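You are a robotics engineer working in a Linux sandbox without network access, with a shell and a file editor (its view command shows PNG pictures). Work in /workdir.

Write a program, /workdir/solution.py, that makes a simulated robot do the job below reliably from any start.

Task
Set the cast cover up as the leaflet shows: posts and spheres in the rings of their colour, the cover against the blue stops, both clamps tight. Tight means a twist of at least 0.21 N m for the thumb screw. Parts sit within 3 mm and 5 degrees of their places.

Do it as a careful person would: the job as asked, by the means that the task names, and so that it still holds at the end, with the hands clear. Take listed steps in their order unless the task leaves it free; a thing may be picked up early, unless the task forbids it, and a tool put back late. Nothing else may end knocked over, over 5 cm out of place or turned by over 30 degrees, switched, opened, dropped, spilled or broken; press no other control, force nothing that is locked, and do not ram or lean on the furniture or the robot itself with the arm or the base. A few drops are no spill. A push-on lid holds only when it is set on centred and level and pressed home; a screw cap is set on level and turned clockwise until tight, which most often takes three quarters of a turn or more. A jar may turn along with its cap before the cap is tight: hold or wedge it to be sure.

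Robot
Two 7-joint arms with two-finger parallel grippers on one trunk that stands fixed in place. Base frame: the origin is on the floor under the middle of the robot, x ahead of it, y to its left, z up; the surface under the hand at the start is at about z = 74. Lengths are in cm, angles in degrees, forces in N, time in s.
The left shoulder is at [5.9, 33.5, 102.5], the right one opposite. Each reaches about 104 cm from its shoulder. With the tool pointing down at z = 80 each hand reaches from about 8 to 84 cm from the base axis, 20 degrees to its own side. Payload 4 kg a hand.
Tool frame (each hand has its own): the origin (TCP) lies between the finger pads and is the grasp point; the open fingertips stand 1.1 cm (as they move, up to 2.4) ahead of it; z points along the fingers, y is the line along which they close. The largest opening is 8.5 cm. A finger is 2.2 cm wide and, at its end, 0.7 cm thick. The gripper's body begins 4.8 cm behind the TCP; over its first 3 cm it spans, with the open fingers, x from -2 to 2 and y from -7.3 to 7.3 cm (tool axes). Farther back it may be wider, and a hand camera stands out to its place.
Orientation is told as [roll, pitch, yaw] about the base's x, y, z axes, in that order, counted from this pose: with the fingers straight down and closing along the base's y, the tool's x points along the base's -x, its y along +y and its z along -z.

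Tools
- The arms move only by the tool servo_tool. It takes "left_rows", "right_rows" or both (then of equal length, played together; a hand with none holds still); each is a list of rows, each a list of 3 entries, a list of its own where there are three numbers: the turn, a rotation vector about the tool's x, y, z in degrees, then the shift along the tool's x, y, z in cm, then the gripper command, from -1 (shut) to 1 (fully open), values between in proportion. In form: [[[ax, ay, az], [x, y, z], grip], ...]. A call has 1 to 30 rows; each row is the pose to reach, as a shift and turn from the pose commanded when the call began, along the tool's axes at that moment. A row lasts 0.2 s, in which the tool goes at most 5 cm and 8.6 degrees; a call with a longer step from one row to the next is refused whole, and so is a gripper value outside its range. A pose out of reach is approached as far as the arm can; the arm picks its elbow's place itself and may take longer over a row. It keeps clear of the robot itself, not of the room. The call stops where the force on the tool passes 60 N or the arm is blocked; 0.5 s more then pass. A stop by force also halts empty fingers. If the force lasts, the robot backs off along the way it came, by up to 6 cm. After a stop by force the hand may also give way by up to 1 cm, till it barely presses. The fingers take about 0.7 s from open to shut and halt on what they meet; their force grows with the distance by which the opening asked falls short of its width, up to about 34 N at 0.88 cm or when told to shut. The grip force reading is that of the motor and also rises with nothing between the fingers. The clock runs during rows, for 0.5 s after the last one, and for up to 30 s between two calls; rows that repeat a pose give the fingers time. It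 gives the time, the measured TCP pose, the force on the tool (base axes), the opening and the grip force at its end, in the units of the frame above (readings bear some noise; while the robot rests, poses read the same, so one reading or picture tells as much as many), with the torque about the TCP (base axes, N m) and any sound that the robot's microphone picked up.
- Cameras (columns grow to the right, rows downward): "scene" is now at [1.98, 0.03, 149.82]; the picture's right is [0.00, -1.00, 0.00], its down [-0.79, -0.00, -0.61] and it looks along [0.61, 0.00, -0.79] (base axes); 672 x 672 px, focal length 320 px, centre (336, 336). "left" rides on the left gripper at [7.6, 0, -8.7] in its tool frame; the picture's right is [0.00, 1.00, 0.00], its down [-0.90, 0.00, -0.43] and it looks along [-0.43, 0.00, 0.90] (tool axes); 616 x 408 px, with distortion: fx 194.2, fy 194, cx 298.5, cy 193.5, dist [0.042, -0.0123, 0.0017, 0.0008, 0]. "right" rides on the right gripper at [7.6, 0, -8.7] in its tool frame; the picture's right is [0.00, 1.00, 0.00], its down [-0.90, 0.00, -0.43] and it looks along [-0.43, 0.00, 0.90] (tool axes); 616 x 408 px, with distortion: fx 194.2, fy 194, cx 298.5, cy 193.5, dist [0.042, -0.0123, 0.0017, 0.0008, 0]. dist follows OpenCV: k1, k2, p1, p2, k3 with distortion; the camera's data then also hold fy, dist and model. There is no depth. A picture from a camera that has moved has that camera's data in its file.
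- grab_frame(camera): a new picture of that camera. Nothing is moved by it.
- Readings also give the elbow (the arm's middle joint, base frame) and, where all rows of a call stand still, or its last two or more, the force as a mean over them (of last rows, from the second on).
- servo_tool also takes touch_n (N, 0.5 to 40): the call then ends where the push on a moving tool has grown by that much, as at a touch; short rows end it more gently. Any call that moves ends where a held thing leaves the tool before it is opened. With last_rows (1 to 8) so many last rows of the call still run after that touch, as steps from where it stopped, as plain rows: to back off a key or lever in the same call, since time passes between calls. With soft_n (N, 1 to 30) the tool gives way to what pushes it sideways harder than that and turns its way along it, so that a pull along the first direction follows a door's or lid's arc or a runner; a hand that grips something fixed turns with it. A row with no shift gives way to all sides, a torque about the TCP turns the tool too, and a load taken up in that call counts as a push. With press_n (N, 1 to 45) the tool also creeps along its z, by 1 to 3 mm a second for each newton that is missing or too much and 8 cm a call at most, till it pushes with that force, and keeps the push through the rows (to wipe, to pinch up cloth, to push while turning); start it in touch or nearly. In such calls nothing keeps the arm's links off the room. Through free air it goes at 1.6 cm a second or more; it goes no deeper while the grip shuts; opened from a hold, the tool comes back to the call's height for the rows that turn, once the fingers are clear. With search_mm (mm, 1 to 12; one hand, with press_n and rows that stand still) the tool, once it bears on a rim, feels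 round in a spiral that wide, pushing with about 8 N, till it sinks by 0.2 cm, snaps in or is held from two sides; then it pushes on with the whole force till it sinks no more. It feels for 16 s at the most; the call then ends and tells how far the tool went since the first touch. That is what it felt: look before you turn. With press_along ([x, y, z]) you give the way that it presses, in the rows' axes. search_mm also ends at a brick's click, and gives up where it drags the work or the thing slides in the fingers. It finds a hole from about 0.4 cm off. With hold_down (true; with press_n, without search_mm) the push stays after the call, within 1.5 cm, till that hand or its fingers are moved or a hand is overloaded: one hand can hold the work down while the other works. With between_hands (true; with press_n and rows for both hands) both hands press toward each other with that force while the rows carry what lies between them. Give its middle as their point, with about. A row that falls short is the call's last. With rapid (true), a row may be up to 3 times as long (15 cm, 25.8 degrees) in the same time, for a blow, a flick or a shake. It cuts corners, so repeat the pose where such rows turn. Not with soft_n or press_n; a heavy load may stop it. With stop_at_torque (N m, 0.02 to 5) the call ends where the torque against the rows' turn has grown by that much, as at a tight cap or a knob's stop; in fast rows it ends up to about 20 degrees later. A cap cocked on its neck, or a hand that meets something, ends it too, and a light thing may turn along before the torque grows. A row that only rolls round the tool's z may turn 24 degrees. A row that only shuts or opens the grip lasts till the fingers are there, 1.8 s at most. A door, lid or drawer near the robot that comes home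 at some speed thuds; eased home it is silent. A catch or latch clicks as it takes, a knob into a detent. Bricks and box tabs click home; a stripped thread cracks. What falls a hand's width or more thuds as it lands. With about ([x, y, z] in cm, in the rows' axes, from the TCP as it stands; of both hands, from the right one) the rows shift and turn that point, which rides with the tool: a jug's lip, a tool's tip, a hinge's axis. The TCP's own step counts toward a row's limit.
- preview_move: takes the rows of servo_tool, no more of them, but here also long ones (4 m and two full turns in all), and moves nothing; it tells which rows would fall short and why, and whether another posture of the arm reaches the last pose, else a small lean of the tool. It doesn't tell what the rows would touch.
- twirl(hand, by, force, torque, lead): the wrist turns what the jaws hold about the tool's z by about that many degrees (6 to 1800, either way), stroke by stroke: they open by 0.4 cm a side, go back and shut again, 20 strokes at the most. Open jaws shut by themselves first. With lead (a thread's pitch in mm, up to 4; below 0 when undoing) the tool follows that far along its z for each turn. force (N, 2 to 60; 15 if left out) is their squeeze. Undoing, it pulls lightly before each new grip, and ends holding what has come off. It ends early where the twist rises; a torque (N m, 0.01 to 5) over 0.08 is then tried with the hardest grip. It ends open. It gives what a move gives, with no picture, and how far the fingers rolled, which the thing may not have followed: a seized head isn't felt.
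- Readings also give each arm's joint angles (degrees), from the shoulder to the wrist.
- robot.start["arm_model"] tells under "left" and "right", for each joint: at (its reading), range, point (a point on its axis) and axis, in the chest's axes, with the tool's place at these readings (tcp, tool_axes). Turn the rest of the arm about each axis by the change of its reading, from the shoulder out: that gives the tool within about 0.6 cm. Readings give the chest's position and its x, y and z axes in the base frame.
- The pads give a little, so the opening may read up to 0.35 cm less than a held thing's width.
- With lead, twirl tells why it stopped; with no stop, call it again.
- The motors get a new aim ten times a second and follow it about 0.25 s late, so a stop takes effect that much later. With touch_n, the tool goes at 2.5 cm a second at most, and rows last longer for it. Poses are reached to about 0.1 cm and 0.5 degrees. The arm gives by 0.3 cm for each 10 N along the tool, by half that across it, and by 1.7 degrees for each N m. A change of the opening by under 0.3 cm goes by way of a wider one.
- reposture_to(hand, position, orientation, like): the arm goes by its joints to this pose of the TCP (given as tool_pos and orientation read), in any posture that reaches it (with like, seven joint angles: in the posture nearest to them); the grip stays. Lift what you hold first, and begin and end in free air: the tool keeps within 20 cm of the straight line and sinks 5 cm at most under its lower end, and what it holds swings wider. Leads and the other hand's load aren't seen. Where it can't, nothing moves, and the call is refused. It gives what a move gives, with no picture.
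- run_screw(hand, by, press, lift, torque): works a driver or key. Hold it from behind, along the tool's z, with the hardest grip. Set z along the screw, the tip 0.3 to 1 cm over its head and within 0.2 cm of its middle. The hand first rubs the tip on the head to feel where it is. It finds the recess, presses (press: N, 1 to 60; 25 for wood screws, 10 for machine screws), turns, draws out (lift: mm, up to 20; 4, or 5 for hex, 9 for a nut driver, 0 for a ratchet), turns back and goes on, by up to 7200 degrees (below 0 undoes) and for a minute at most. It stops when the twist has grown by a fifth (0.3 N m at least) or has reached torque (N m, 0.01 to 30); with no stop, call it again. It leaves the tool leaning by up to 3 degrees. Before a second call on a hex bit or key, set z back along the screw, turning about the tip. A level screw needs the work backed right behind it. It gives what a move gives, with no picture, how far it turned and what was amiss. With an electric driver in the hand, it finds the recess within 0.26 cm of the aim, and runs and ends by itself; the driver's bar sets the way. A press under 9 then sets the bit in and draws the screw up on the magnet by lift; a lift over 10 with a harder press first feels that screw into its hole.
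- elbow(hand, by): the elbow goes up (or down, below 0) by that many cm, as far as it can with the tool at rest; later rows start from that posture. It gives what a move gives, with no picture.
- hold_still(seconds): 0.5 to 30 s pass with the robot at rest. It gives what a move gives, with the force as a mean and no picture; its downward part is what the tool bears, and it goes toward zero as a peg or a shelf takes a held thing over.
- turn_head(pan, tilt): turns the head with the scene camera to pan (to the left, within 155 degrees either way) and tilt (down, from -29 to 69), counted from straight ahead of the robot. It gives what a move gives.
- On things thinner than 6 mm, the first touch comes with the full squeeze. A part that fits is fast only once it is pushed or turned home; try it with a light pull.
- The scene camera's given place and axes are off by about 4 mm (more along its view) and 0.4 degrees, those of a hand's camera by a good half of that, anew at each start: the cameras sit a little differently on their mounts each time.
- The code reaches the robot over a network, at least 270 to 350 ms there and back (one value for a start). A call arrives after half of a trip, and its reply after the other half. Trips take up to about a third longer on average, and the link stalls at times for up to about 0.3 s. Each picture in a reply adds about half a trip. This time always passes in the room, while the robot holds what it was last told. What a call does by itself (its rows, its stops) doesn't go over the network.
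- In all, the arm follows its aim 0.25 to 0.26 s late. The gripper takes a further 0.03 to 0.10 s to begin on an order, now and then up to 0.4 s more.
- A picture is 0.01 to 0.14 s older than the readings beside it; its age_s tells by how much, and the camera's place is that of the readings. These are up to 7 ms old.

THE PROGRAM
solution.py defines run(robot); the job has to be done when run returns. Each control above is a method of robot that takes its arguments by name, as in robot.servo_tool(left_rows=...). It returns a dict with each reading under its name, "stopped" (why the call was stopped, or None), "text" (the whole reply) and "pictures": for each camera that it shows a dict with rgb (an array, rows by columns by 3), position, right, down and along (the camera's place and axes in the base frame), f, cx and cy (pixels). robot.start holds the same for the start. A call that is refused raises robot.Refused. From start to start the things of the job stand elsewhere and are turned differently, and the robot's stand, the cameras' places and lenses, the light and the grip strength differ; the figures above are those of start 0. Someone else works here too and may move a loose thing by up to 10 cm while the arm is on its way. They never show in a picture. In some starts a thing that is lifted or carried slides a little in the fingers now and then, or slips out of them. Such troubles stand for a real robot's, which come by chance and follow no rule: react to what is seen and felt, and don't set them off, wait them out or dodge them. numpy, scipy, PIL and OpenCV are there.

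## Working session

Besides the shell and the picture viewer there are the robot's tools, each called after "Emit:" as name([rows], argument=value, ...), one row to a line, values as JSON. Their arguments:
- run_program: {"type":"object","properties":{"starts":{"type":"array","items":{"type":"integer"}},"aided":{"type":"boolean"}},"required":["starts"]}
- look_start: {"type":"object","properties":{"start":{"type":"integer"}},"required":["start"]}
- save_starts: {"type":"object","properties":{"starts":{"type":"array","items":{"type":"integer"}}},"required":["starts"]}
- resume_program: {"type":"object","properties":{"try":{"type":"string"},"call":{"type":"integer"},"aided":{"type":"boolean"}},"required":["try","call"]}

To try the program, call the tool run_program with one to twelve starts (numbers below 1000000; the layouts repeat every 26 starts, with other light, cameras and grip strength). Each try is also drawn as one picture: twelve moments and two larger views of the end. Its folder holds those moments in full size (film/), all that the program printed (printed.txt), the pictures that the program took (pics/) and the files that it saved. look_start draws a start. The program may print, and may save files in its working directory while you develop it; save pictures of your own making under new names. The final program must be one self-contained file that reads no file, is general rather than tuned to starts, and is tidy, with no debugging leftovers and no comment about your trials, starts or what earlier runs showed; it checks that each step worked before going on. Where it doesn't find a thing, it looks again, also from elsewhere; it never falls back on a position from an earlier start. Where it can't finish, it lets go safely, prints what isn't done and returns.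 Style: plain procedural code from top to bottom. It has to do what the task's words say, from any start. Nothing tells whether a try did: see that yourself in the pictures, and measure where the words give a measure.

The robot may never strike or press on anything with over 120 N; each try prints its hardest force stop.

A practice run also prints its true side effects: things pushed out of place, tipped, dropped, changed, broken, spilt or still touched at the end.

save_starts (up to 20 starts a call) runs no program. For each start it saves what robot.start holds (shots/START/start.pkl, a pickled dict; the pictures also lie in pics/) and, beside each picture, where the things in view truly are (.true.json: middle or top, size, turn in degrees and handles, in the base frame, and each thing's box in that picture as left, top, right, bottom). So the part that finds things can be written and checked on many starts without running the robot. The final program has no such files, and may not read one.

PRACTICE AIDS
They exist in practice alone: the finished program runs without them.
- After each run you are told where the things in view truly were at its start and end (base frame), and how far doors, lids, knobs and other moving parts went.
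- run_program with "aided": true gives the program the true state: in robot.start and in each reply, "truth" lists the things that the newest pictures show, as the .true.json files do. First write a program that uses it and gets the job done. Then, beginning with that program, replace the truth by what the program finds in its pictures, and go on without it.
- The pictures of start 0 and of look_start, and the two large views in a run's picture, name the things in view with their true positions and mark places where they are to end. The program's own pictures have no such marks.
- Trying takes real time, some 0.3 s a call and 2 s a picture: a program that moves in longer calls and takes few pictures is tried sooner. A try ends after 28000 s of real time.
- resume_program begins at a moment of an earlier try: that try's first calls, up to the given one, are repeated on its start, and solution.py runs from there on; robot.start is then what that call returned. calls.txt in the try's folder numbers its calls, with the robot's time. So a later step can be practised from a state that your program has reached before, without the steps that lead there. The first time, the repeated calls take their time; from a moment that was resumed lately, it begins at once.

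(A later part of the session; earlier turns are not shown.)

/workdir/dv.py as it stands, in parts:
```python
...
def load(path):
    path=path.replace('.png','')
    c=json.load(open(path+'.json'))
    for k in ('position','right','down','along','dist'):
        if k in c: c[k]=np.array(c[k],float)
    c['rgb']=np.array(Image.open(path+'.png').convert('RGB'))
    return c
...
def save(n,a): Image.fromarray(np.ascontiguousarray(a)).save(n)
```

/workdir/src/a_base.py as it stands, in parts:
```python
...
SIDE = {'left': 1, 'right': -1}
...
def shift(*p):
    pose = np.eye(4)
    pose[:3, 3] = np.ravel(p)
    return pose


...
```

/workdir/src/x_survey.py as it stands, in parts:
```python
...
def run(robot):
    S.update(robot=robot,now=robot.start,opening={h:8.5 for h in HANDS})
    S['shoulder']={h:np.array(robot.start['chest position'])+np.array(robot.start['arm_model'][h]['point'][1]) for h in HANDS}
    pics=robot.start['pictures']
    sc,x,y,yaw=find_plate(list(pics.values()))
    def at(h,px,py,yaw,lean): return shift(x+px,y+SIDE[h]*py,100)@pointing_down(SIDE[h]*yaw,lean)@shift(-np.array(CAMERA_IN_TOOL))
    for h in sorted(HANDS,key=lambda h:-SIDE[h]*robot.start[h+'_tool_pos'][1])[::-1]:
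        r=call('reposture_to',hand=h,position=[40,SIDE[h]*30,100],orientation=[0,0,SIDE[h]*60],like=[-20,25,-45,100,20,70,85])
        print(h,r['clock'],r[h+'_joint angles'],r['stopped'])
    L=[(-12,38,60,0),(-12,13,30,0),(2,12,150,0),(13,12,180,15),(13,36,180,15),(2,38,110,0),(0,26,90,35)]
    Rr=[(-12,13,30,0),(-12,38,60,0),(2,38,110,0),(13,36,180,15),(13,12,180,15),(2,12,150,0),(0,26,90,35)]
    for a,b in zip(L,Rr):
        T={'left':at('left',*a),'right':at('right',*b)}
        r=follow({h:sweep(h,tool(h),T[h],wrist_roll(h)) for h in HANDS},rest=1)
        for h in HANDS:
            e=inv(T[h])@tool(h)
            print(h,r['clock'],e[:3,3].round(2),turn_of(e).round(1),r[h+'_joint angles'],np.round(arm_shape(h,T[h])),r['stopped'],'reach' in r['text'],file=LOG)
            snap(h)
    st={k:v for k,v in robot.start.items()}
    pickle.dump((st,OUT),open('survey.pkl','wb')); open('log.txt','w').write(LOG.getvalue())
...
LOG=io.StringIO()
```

Emit:
run_program(starts=[0,3,8,24], aided=true)

```text
start 0: the program ran to its end; ended at 35 s after 23 calls; force stops 0; side effects: none; picture: runs/010_start0/film.png
truly, at the start (base frame, cm): standoff middle [54.0, 39.7, 75.9], turned -21.0 degrees; rest button middle [54.7, 27.7, 75.0], turned 126.0 degrees; standoff middle [38.7, -13.0, 75.9], turned -129.0 degrees; rest button middle [33.2, 17.0, 75.0], turned 31.0 degrees; standoff middle [37.0, 13.0, 75.9], turned 115.0 degrees; rest button middle [67.2, -1.7, 74.8], turned -90.0 degrees; stop post middle [65.8, 35.3, 77.1], turned 79.0 degrees; stop post middle [51.2, 24.5, 77.8], turned -90.0 degrees; stop post middle [54.8, 21.9, 77.1], turned -65.0 degrees; datum sphere middle [37.5, -21.5, 77.3], turned -101.0 degrees; datum sphere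 middle [45.4, -37.7, 78.0], turned -90.0 degrees; datum sphere middle [47.7, -19.4, 77.3], turned 29.0 degrees; datum sphere middle [57.0, -34.9, 75.4], turned 44.0 degrees; cast gearbox cover middle [65.6, 23.9, 75.7], turned -98.0 degrees; heel pillar middle [60.5, -21.2, 77.3], turned 76.0 degrees; clamp strap middle [52.4, 1.2, 76.2], turned 164.0 degrees
truly, at the end (base frame, cm): standoff middle [54.0, 39.7, 75.9], turned -21.0 degrees; rest button middle [54.7, 27.7, 75.0], turned 126.0 degrees; standoff middle [38.7, -13.0, 75.9], turned -129.0 degrees; rest button middle [33.2, 17.0, 75.0], turned 31.0 degrees; standoff middle [37.0, 13.0, 75.9], turned 115.0 degrees; rest button middle [67.2, -1.7, 74.8], turned -90.0 degrees; stop post middle [65.8, 35.3, 77.1], turned 79.0 degrees; stop post middle [51.2, 24.5, 77.8], turned -90.0 degrees; stop post middle [54.8, 21.9, 77.1], turned -65.0 degrees; datum sphere middle [37.5, -21.5, 77.3], turned -101.0 degrees; datum sphere middle [45.4, -37.7, 78.0], turned -90.0 degrees; datum sphere middle [47.7, -19.4, 77.3], turned 29.0 degrees; datum sphere middle [57.0, -34.9, 75.4], turned 44.0 degrees; cast gearbox cover middle [65.6, 23.9, 75.7], turned -98.0 degrees; heel pillar middle [60.5, -21.2, 77.3], turned 76.0 degrees; clamp strap middle [52.4, 1.2, 76.2], turned 164.0 degrees
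left 3.4 [-36.4, 12.7, -49.2, 105.9, 10.5, 66.0, 103.7] None
right 6.7 [-36.7, 12.5, -49.7, 106.3, 10.5, 65.7, 103.4] None

start 3: the program ran to its end; ended at 46 s after 23 calls; force stops 0; side effects: none; picture: runs/010_start3/film.png
truly, at the start (base frame, cm): standoff middle [36.7, -13.6, 75.9], turned -40.0 degrees; rest button middle [35.1, 14.7, 75.0], turned -174.0 degrees; standoff middle [38.8, 5.0, 75.9], turned -176.0 degrees; rest button middle [44.4, 9.5, 75.0], turned 81.0 degrees; standoff middle [67.2, 3.9, 75.0], turned -92.0 degrees; rest button middle [33.6, -6.7, 75.0], turned -26.0 degrees; stop post middle [42.5, 35.2, 77.1], turned 119.0 degrees; stop post middle [57.6, 21.5, 75.3], turned 100.0 degrees; stop post middle [50.8, 15.0, 77.8], turned -90.0 degrees; datum sphere middle [35.8, -43.4, 77.3], turned 9.0 degrees; datum sphere middle [42.7, -55.4, 77.3], turned -17.0 degrees; datum sphere middle [50.6, -37.5, 78.0], turned -90.0 degrees; datum sphere middle [56.4, -48.8, 77.3], turned 98.0 degrees; cast gearbox cover middle [66.1, 18.8, 75.7], turned -93.0 degrees; heel pillar middle [36.7, 0.3, 75.0], turned -78.0 degrees; clamp strap middle [59.2, -17.0, 76.2], turned -158.0 degrees
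truly, at the end (base frame, cm): standoff middle [36.7, -13.6, 75.9], turned -40.0 degrees; rest button middle [35.1, 14.7, 75.0], turned -174.0 degrees; standoff middle [38.8, 5.0, 75.9], turned -176.0 degrees; rest button middle [44.4, 9.5, 75.0], turned 81.0 degrees; standoff middle [67.2, 3.9, 75.0], turned -92.0 degrees; rest button middle [33.6, -6.7, 75.0], turned -26.0 degrees; stop post middle [42.5, 35.2, 77.1], turned 119.0 degrees; stop post middle [57.6, 21.5, 75.3], turned 100.0 degrees; stop post middle [50.8, 15.0, 77.8], turned -90.0 degrees; datum sphere middle [35.8, -43.4, 77.3], turned 9.0 degrees; datum sphere middle [42.7, -55.4, 77.3], turned -17.0 degrees; datum sphere middle [50.6, -37.5, 78.0], turned -90.0 degrees; cast gearbox cover middle [66.1, 18.8, 75.7], turned -93.0 degrees; heel pillar middle [36.7, 0.3, 75.0], turned -78.0 degrees; clamp strap middle [59.2, -17.0, 76.2], turned -158.0 degrees; heel pillar middle [72.6, -23.9, 77.3], turned -118.0 degrees
left 3.8 [-36.8, 12.5, -49.8, 106.3, 10.7, 65.7, 103.4] None
right 17.7 [-35.7, 12.4, -48.2, 106.1, 10.0, 65.8, 103.8] None

start 8: the program ran to its end; ended at 36 s after 23 calls; force stops 0; side effects: none; picture: runs/010_start8/film.png
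truly, at the start (base frame, cm): standoff middle [50.6, 48.8, 75.9], turned 111.0 degrees; rest button middle [45.4, 36.4, 75.0], turned -7.0 degrees; standoff middle [78.3, 0.8, 75.0], turned 77.0 degrees; rest button middle [77.7, 42.8, 75.0], turned -62.0 degrees; standoff middle [79.3, 16.2, 75.9], turned 154.0 degrees; rest button middle [49.6, 25.1, 75.0], turned 33.0 degrees; stop post middle [68.5, 47.9, 77.1], turned -65.0 degrees; stop post middle [61.2, 34.5, 77.8], turned -90.0 degrees; stop post middle [48.8, 17.1, 77.1], turned -18.0 degrees; datum sphere middle [45.7, -1.3, 77.3], turned 6.0 degrees; datum sphere middle [49.4, -26.7, 77.3], turned -161.0 degrees; datum sphere middle [61.7, -24.9, 78.0], turned -86.0 degrees; datum sphere middle [62.1, -30.1, 78.0], turned -86.0 degrees; cast gearbox cover middle [73.8, 33.6, 75.7], turned -90.0 degrees; heel pillar middle [74.0, -33.5, 77.3], turned -108.0 degrees; clamp strap middle [74.5, -10.0, 74.6], turned -120.0 degrees
truly, at the end (base frame, cm): standoff middle [50.6, 48.8, 75.9], turned 111.0 degrees; rest button middle [45.4, 36.4, 75.0], turned -7.0 degrees; standoff middle [78.3, 0.8, 75.0], turned 77.0 degrees; standoff middle [79.3, 16.2, 75.9], turned 154.0 degrees; rest button middle [49.6, 25.1, 75.0], turned 33.0 degrees; stop post middle [68.5, 47.9, 77.1], turned -65.0 degrees; stop post middle [61.2, 34.5, 77.8], turned -90.0 degrees; stop post middle [48.8, 17.1, 77.1], turned -18.0 degrees; datum sphere middle [45.7, -1.3, 77.3], turned 6.0 degrees; datum sphere middle [49.4, -26.7, 77.3], turned -161.0 degrees; datum sphere middle [61.7, -24.9, 78.0], turned -86.0 degrees; datum sphere middle [62.1, -30.1, 78.0], turned -86.0 degrees; cast gearbox cover middle [73.8, 33.6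, 75.7], turned -90.0 degrees; heel pillar middle [74.0, -33.5, 77.3], turned -108.0 degrees; clamp strap middle [74.5, -10.0, 74.6], turned -120.0 degrees; heel pillar middle [79.1, -41.4, 77.3], turned 22.0 degrees
right 3.3 [-36.0, 12.4, -48.7, 106.2, 10.2, 65.7, 103.6] None
left 6.5 [-35.8, 12.6, -48.8, 106.0, 10.6, 66.0, 103.1] None

start 24: the program ran to its end; ended at 46 s after 23 calls; force stops 0; side effects: none; picture: runs/010_start24/film.png
truly, at the start (base frame, cm): standoff middle [38.1, 40.9, 75.0], turned 91.0 degrees; rest button middle [44.2, 28.2, 75.0], turned 160.0 degrees; standoff middle [71.4, 18.3, 75.0], turned 78.0 degrees; rest button middle [43.0, 21.1, 75.0], turned -163.0 degrees; standoff middle [68.8, 24.6, 75.9], turned 158.0 degrees; rest button middle [74.4, 28.5, 75.0], turned -90.0 degrees; stop post middle [51.2, 54.2, 75.0], turned 3.0 degrees; stop post middle [60.0, 40.8, 75.0], turned -133.0 degrees; stop post middle [62.6, 27.4, 77.1], turned 75.0 degrees; datum sphere middle [54.2, -4.3, 75.9], turned -78.0 degrees; datum sphere middle [50.4, -22.7, 78.0], turned -90.0 degrees; datum sphere middle [55.6, -17.5, 78.0], turned -90.0 degrees; datum sphere middle [55.6, -22.7, 78.0], turned -90.0 degrees; cast gearbox cover middle [69.7, 43.5, 75.7], turned -94.0 degrees; heel pillar middle [49.4, -7.3, 75.9], turned -67.0 degrees; clamp strap middle [44.6, -19.0, 74.6], turned 99.0 degrees
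truly, at the end (base frame, cm): standoff middle [38.1, 40.9, 75.0], turned 91.0 degrees; rest button middle [44.2, 28.2, 75.0], turned 160.0 degrees; standoff middle [71.4, 18.3, 75.0], turned 78.0 degrees; rest button middle [43.0, 21.1, 75.0], turned -163.0 degrees; standoff middle [68.8, 24.6, 75.9], turned 158.0 degrees; rest button middle [74.4, 28.5, 75.0], turned -90.0 degrees; stop post middle [51.2, 54.2, 75.0], turned 3.0 degrees; stop post middle [60.0, 40.8, 75.0], turned -133.0 degrees; stop post middle [62.6, 27.4, 77.1], turned 75.0 degrees; datum sphere middle [54.2, -4.3, 75.9], turned -78.0 degrees; datum sphere middle [50.4, -22.7, 78.0], turned -90.0 degrees; datum sphere middle [55.6, -17.5, 78.0], turned -90.0 degrees; datum sphere middle [55.6, -22.7, 78.0], turned -90.0 degrees; cast gearbox cover middle [69.7, 43.5, 75.7], turned -94.0 degrees; heel pillar middle [49.4, -7.3, 75.9], turned -67.0 degrees; clamp strap middle [44.6, -19.0, 74.6], turned 99.0 degrees
right 3.3 [-36.6, 12.6, -49.6, 106.2, 10.5, 65.9, 103.4] None
left 17.1 [-36.0, 12.6, -48.7, 106.0, 10.3, 66.0, 103.9] None
```

```bash
cd /workdir; cat runs/010_start0/log.txt; cat runs/010_start8/log.txt | cut -c1-150; python3 -c "
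from dv import *
st,O=pickle.load(open('runs/010_start24/survey.pkl','rb'))
ims=[o['rgb'] for o in O]+[st['pictures']['left']['rgb']]
save('v/a.png',cv2.resize(np.vstack([np.hstack(ims[i:i+3]) for i in range(0,15,3)]),None,fx=.8,fy=.8,interpolation=cv2.INTER_AREA))
"
```

```text
left 8.7 [0.22 0.21 0.08] [-0.1 -0.1 -0.3] [-41.5, 25.2, -41.2, 108.9, 20.6, 53.5, 110.1] [ 43.  57. 102.] None False
right 8.7 [ 0.42 -0.3   0.03] [0.2 0.3 0.1] [-16.5, 32.7, -49.4, 101.7, 28.3, 59.3, 106.4] [  47.   59. -107.] None False
left 13.0 [-0.24  0.07 -0.41] [-0.  0. -0.] [-3.2, 35.3, -46.2, 94.9, 28.1, 62.1, 98.8] [50. 61. 99.] None False
right 13.0 [-0.37  0.78  0.09] [-0.  -0.1 -0.1] [-51.0, 29.6, -41.9, 102.7, 23.4, 56.5, 119.7] [  46.   58. -115.] None False
left 19.0 [ 0.22 -0.    0.3 ] [-0.   0.1  0.1] [17.8, 30.2, -13.9, 93.6, 8.3, 57.1, -4.3] [ 51.  62. -21.] None False
right 19.0 [-0.26 -0.35 -0.16] [ 0.2  0.1 -0.3] [-37.2, 33.3, -26.9, 90.4, 16.4, 60.5, 76.2] [ 52.  63. -66.] None False
left 22.8 [-0.21 -0.01 -0.2 ] [ 0.2  0.1 -0. ] [27.5, 37.1, -2.0, 84.3, 12.0, 46.0, -36.4] [ 55.  55. -58.] None False
right 22.8 [-0.01 -0.1   0.03] [-0.1  0.1  0.3] [-14.1, 31.2, -8.0, 96.5, 3.5, 37.6, 5.0] [50. 44. 21.] None False
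left 26.1 [ 0.19 -0.05 -0.05] [-0.4 -0.3 -0. ] [-4.3, 30.9, -7.8, 96.7, 6.6, 38.1, -6.5] [ 49.  45. -34.] None False
right 26.1 [ 0.07  0.06 -0.15] [-0.2  0.1 -0.1] [18.5, 33.5, -2.5, 91.3, 10.2, 41.6, -27.1] [52. 50. 52.] None False
left 29.9 [-0.13  0.09  0.56] [ 0.4 -0.  -0.3] [-28.3, 31.4, -27.3, 95.4, 16.7, 56.9, 65.0] [50. 62. 55.] None False
right 29.9 [0.1  0.08 0.11] [ 0.   0.2 -0. ] [6.7, 26.5, -15.0, 99.9, 8.2, 54.5, 5.1] [48. 60. 13.] None False
left 33.7 [ 0.31 -0.16 -0.16] [-0.2 -0.2  0.1] [-39.2, 46.9, -49.6, 97.9, -1.3, 47.7, 91.3] [ 48.  48. 102.] None False
right 33.7 [-0.09 -0.08  0.03] [-0.2  0.1  0.1] [-50.7, 51.8, -55.1, 94.4, 6.4, 54.8, 93.2] [  50.   56. -108.] None False
left 9.5 [-0.   -0.23  0.14] [ 0.2  0.1 -0. ] [-41.6, 40.0, -38.4, 83.7, 25.9, 65.3, 118.9] [ 55.  66. 118.] None False
right 9.5 [-0.05 -0.23 -0.06] [-0.1  0.1 -0.1] [0.4, 46.7, -44.8, 74.1, 32.5, 72.0, 104.3] [  59.   70. -108.] None False
left 13.8 [ 0.15  0.02 -0.01] [-0.   0.2  0.2] [-12.4, 42.6, -44.1, 81.7, 30.3, 68.0, 114.7] [ 56.  67. 117.] None False
right 13.8 [-0.06  0.31 -0.04] [ 0.1 -0.1 -0.2] [-31.8, 37.9, -41.2, 88.7, 27.0, 63.7, 104.6] [  52.   64. -104.] None False
left 19.1 [-0.06 -0.07 -0.07] [-0.1 -0.1 -0.2] [5.0, 37.2, -12.9, 79.8, 8.6, 64.0, 10.7] [57. 68. -3.] None False
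right 19.1 [-0.03 -0.23  0.09] [0.2 0.1 0.2] [-20.7, 43.0, -26.5, 72.6, 18.9, 68.7, 63.4] [ 60.  71. -58.] None False
left 23.8 [ 0.03 -0.02  0.06] [0.1 0.3 0.4] [14.3, 44.7, -2.0, 69.6, 7.2, 51.2, -19.0] [ 61.  58. -37.] None False
right 23.8 [ 0.12  0.03 -0.02] [ 0.1 -0.1  0. ] [-1.6, 42.6, -7.2, 74.1, 7.4, 48.8, -7.3] [59. 54. 25.] None False
left 27.3 [-0.22  0.03  0.25] [-0.2  0.  -0.1] [-13.4, 43.4, -8.7, 73.5, 5.0, 48.7, 4.9] [ 59.  53. -12.] None False
right 27.3 [-0.29 -0.15  0.16] [-0.4  0.  -0.1] [24.0, 50.3, -3.4, 58.5, 11.1, 58.3, -30.6] [65. 64. 43.] None False
left 31.1 [-0.03  0.04 -0.39] [-0.  -0.1 -0. ] [-29.4, 45.7, -24.7, 65.8, 18.4, 72.2, 75.7] [62. 73. 71.] None False
right 31.1 [-0.05  0.15 -0.01] [-0.1  0.4  0.2] [15.8, 41.5, -14.6, 72.2, 10.5, 67.2, -1.0] [60. 72. 12.] None False
left 35.2 [-0.04 -0.05  0.04] [ 0.1  0.1 -0.4] [-37.4, 57.4, -44.0, 70.2, 1.2, 67.2, 97.2] [ 60.  68. 104.] None False
right 35.2 [-0.01  0.09  0.01] [0.2 0.2 0.1] [-29.9, 56.8, -48.6, 75.6, 4.3, 58.3, 86.2] [ 58.  59. -97.] None False
```

View /workdir/v/a.png

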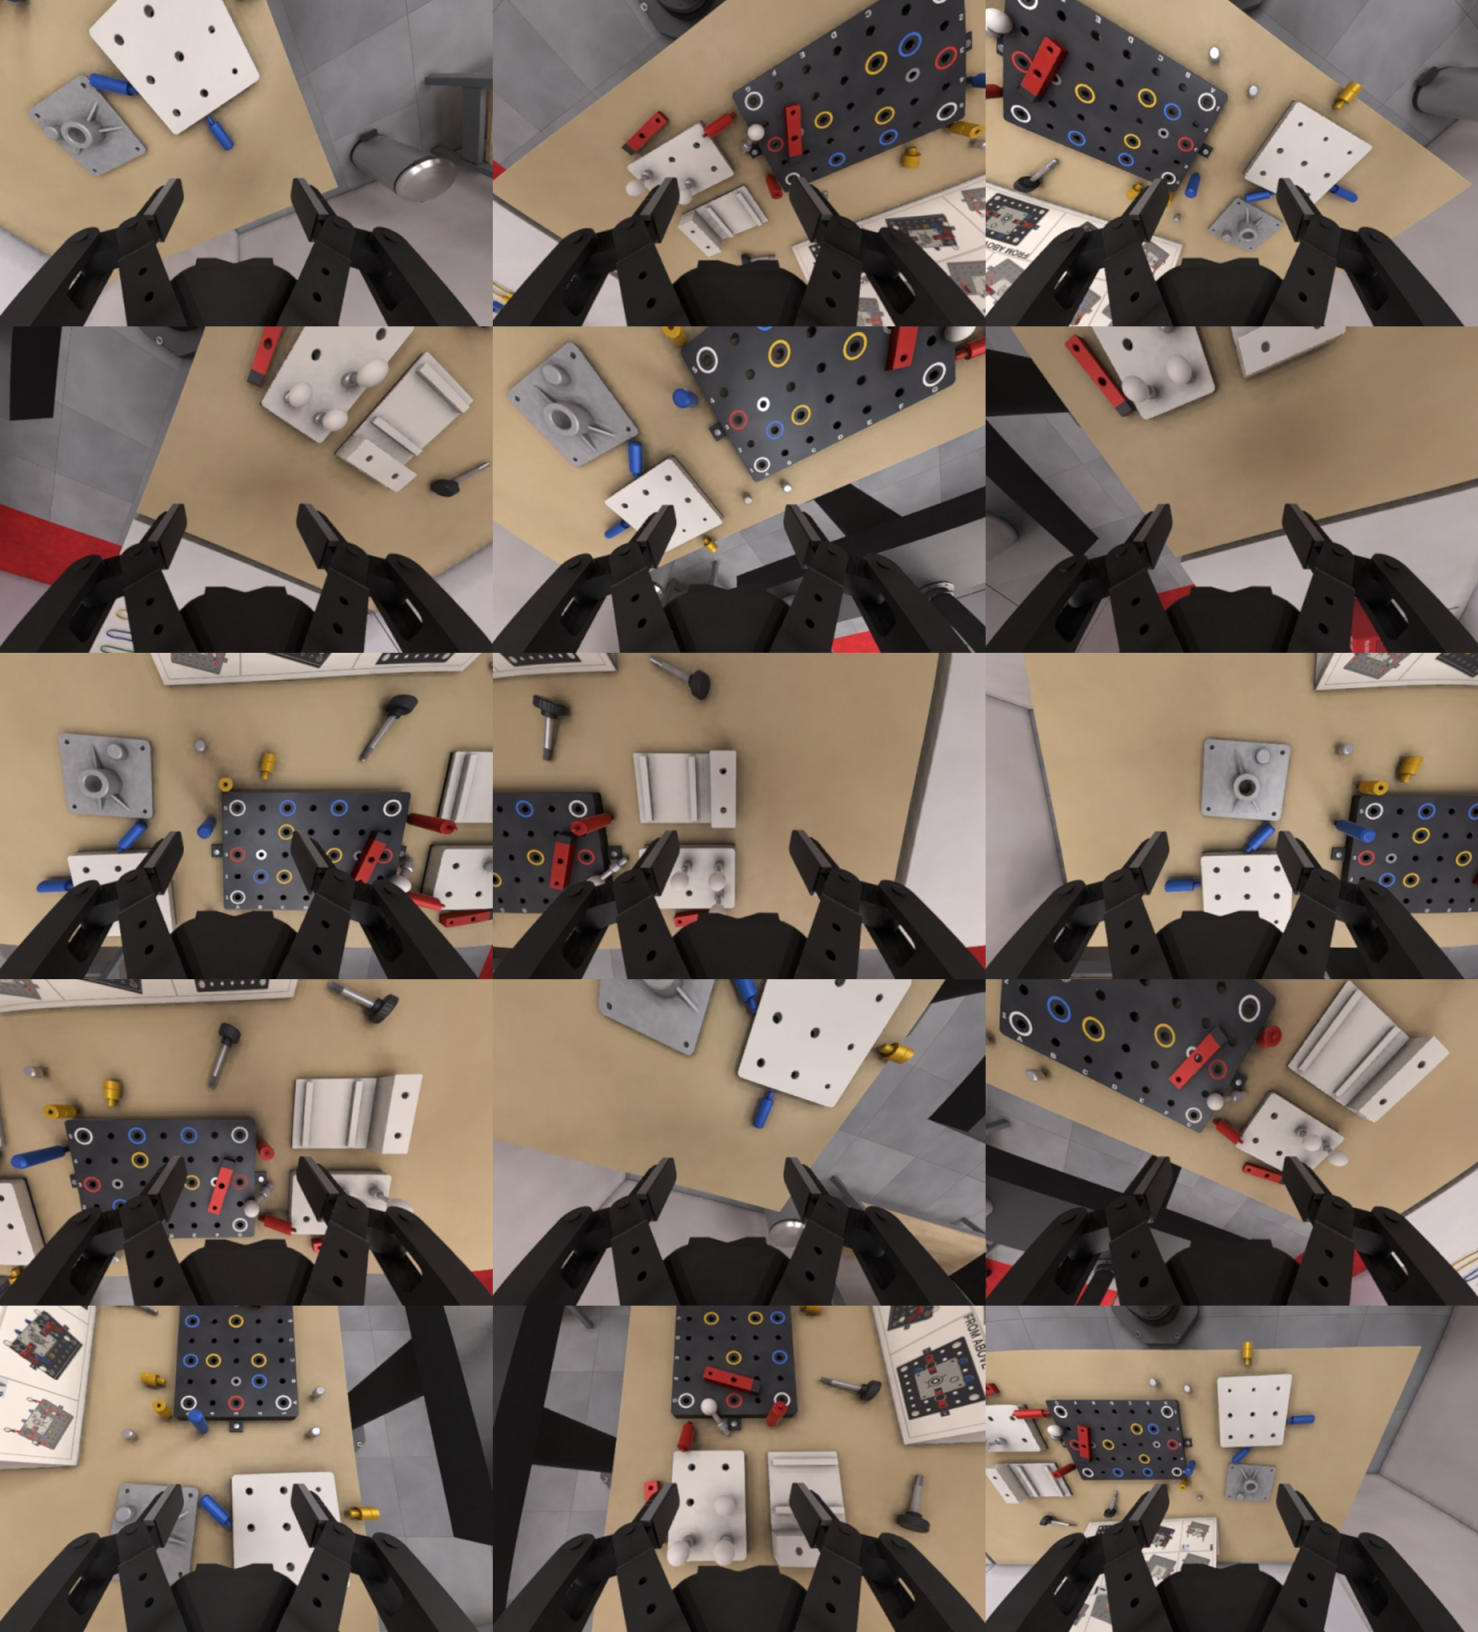

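```bash
cd /workdir; python3 - <<'E'
s=open('src/x_survey.py').read()
import re
s=re.sub(r"    L=\[.*\n    Rr=\[.*\n","    L=[(0,26,90,35),(-9,11,170,0),(-9,33,180,0),(3,36,200,0),(14,33,180,15),(14,10,180,15),(3,13,170,0)]\n    Rr=[L[i] for i in (0,2,1,6,5,4,3)]\n",s)
s=s.replace("orientation=[0,0,SIDE[h]*60],like=[-20,25,-45,100,20,70,85]","orientation=[0,0,SIDE[h]*90],like=[-20,25,-45,100,20,70,70]").replace("print(h,r['clock'],r[h+'_joint angles'],r['stopped'])","print(h,r['clock'],r[h+'_joint angles'],r['stopped'],file=LOG)")
s=s.replace("shift(x+px,","shift(max(x+px,36),")
open('src/x_survey.py','w').write(s)
E
(cat src/a_base.py src/d_motion.py; sed -n '/^def proj/,/^def ray/p' dv.py | head -n -1; sed -n '/^def find_plate/,/^if __name__/p' pf.py | head -n -1; cat src/x_survey.py) > solution.py; python3 -c "import solution"
```

```text
(no output)
```

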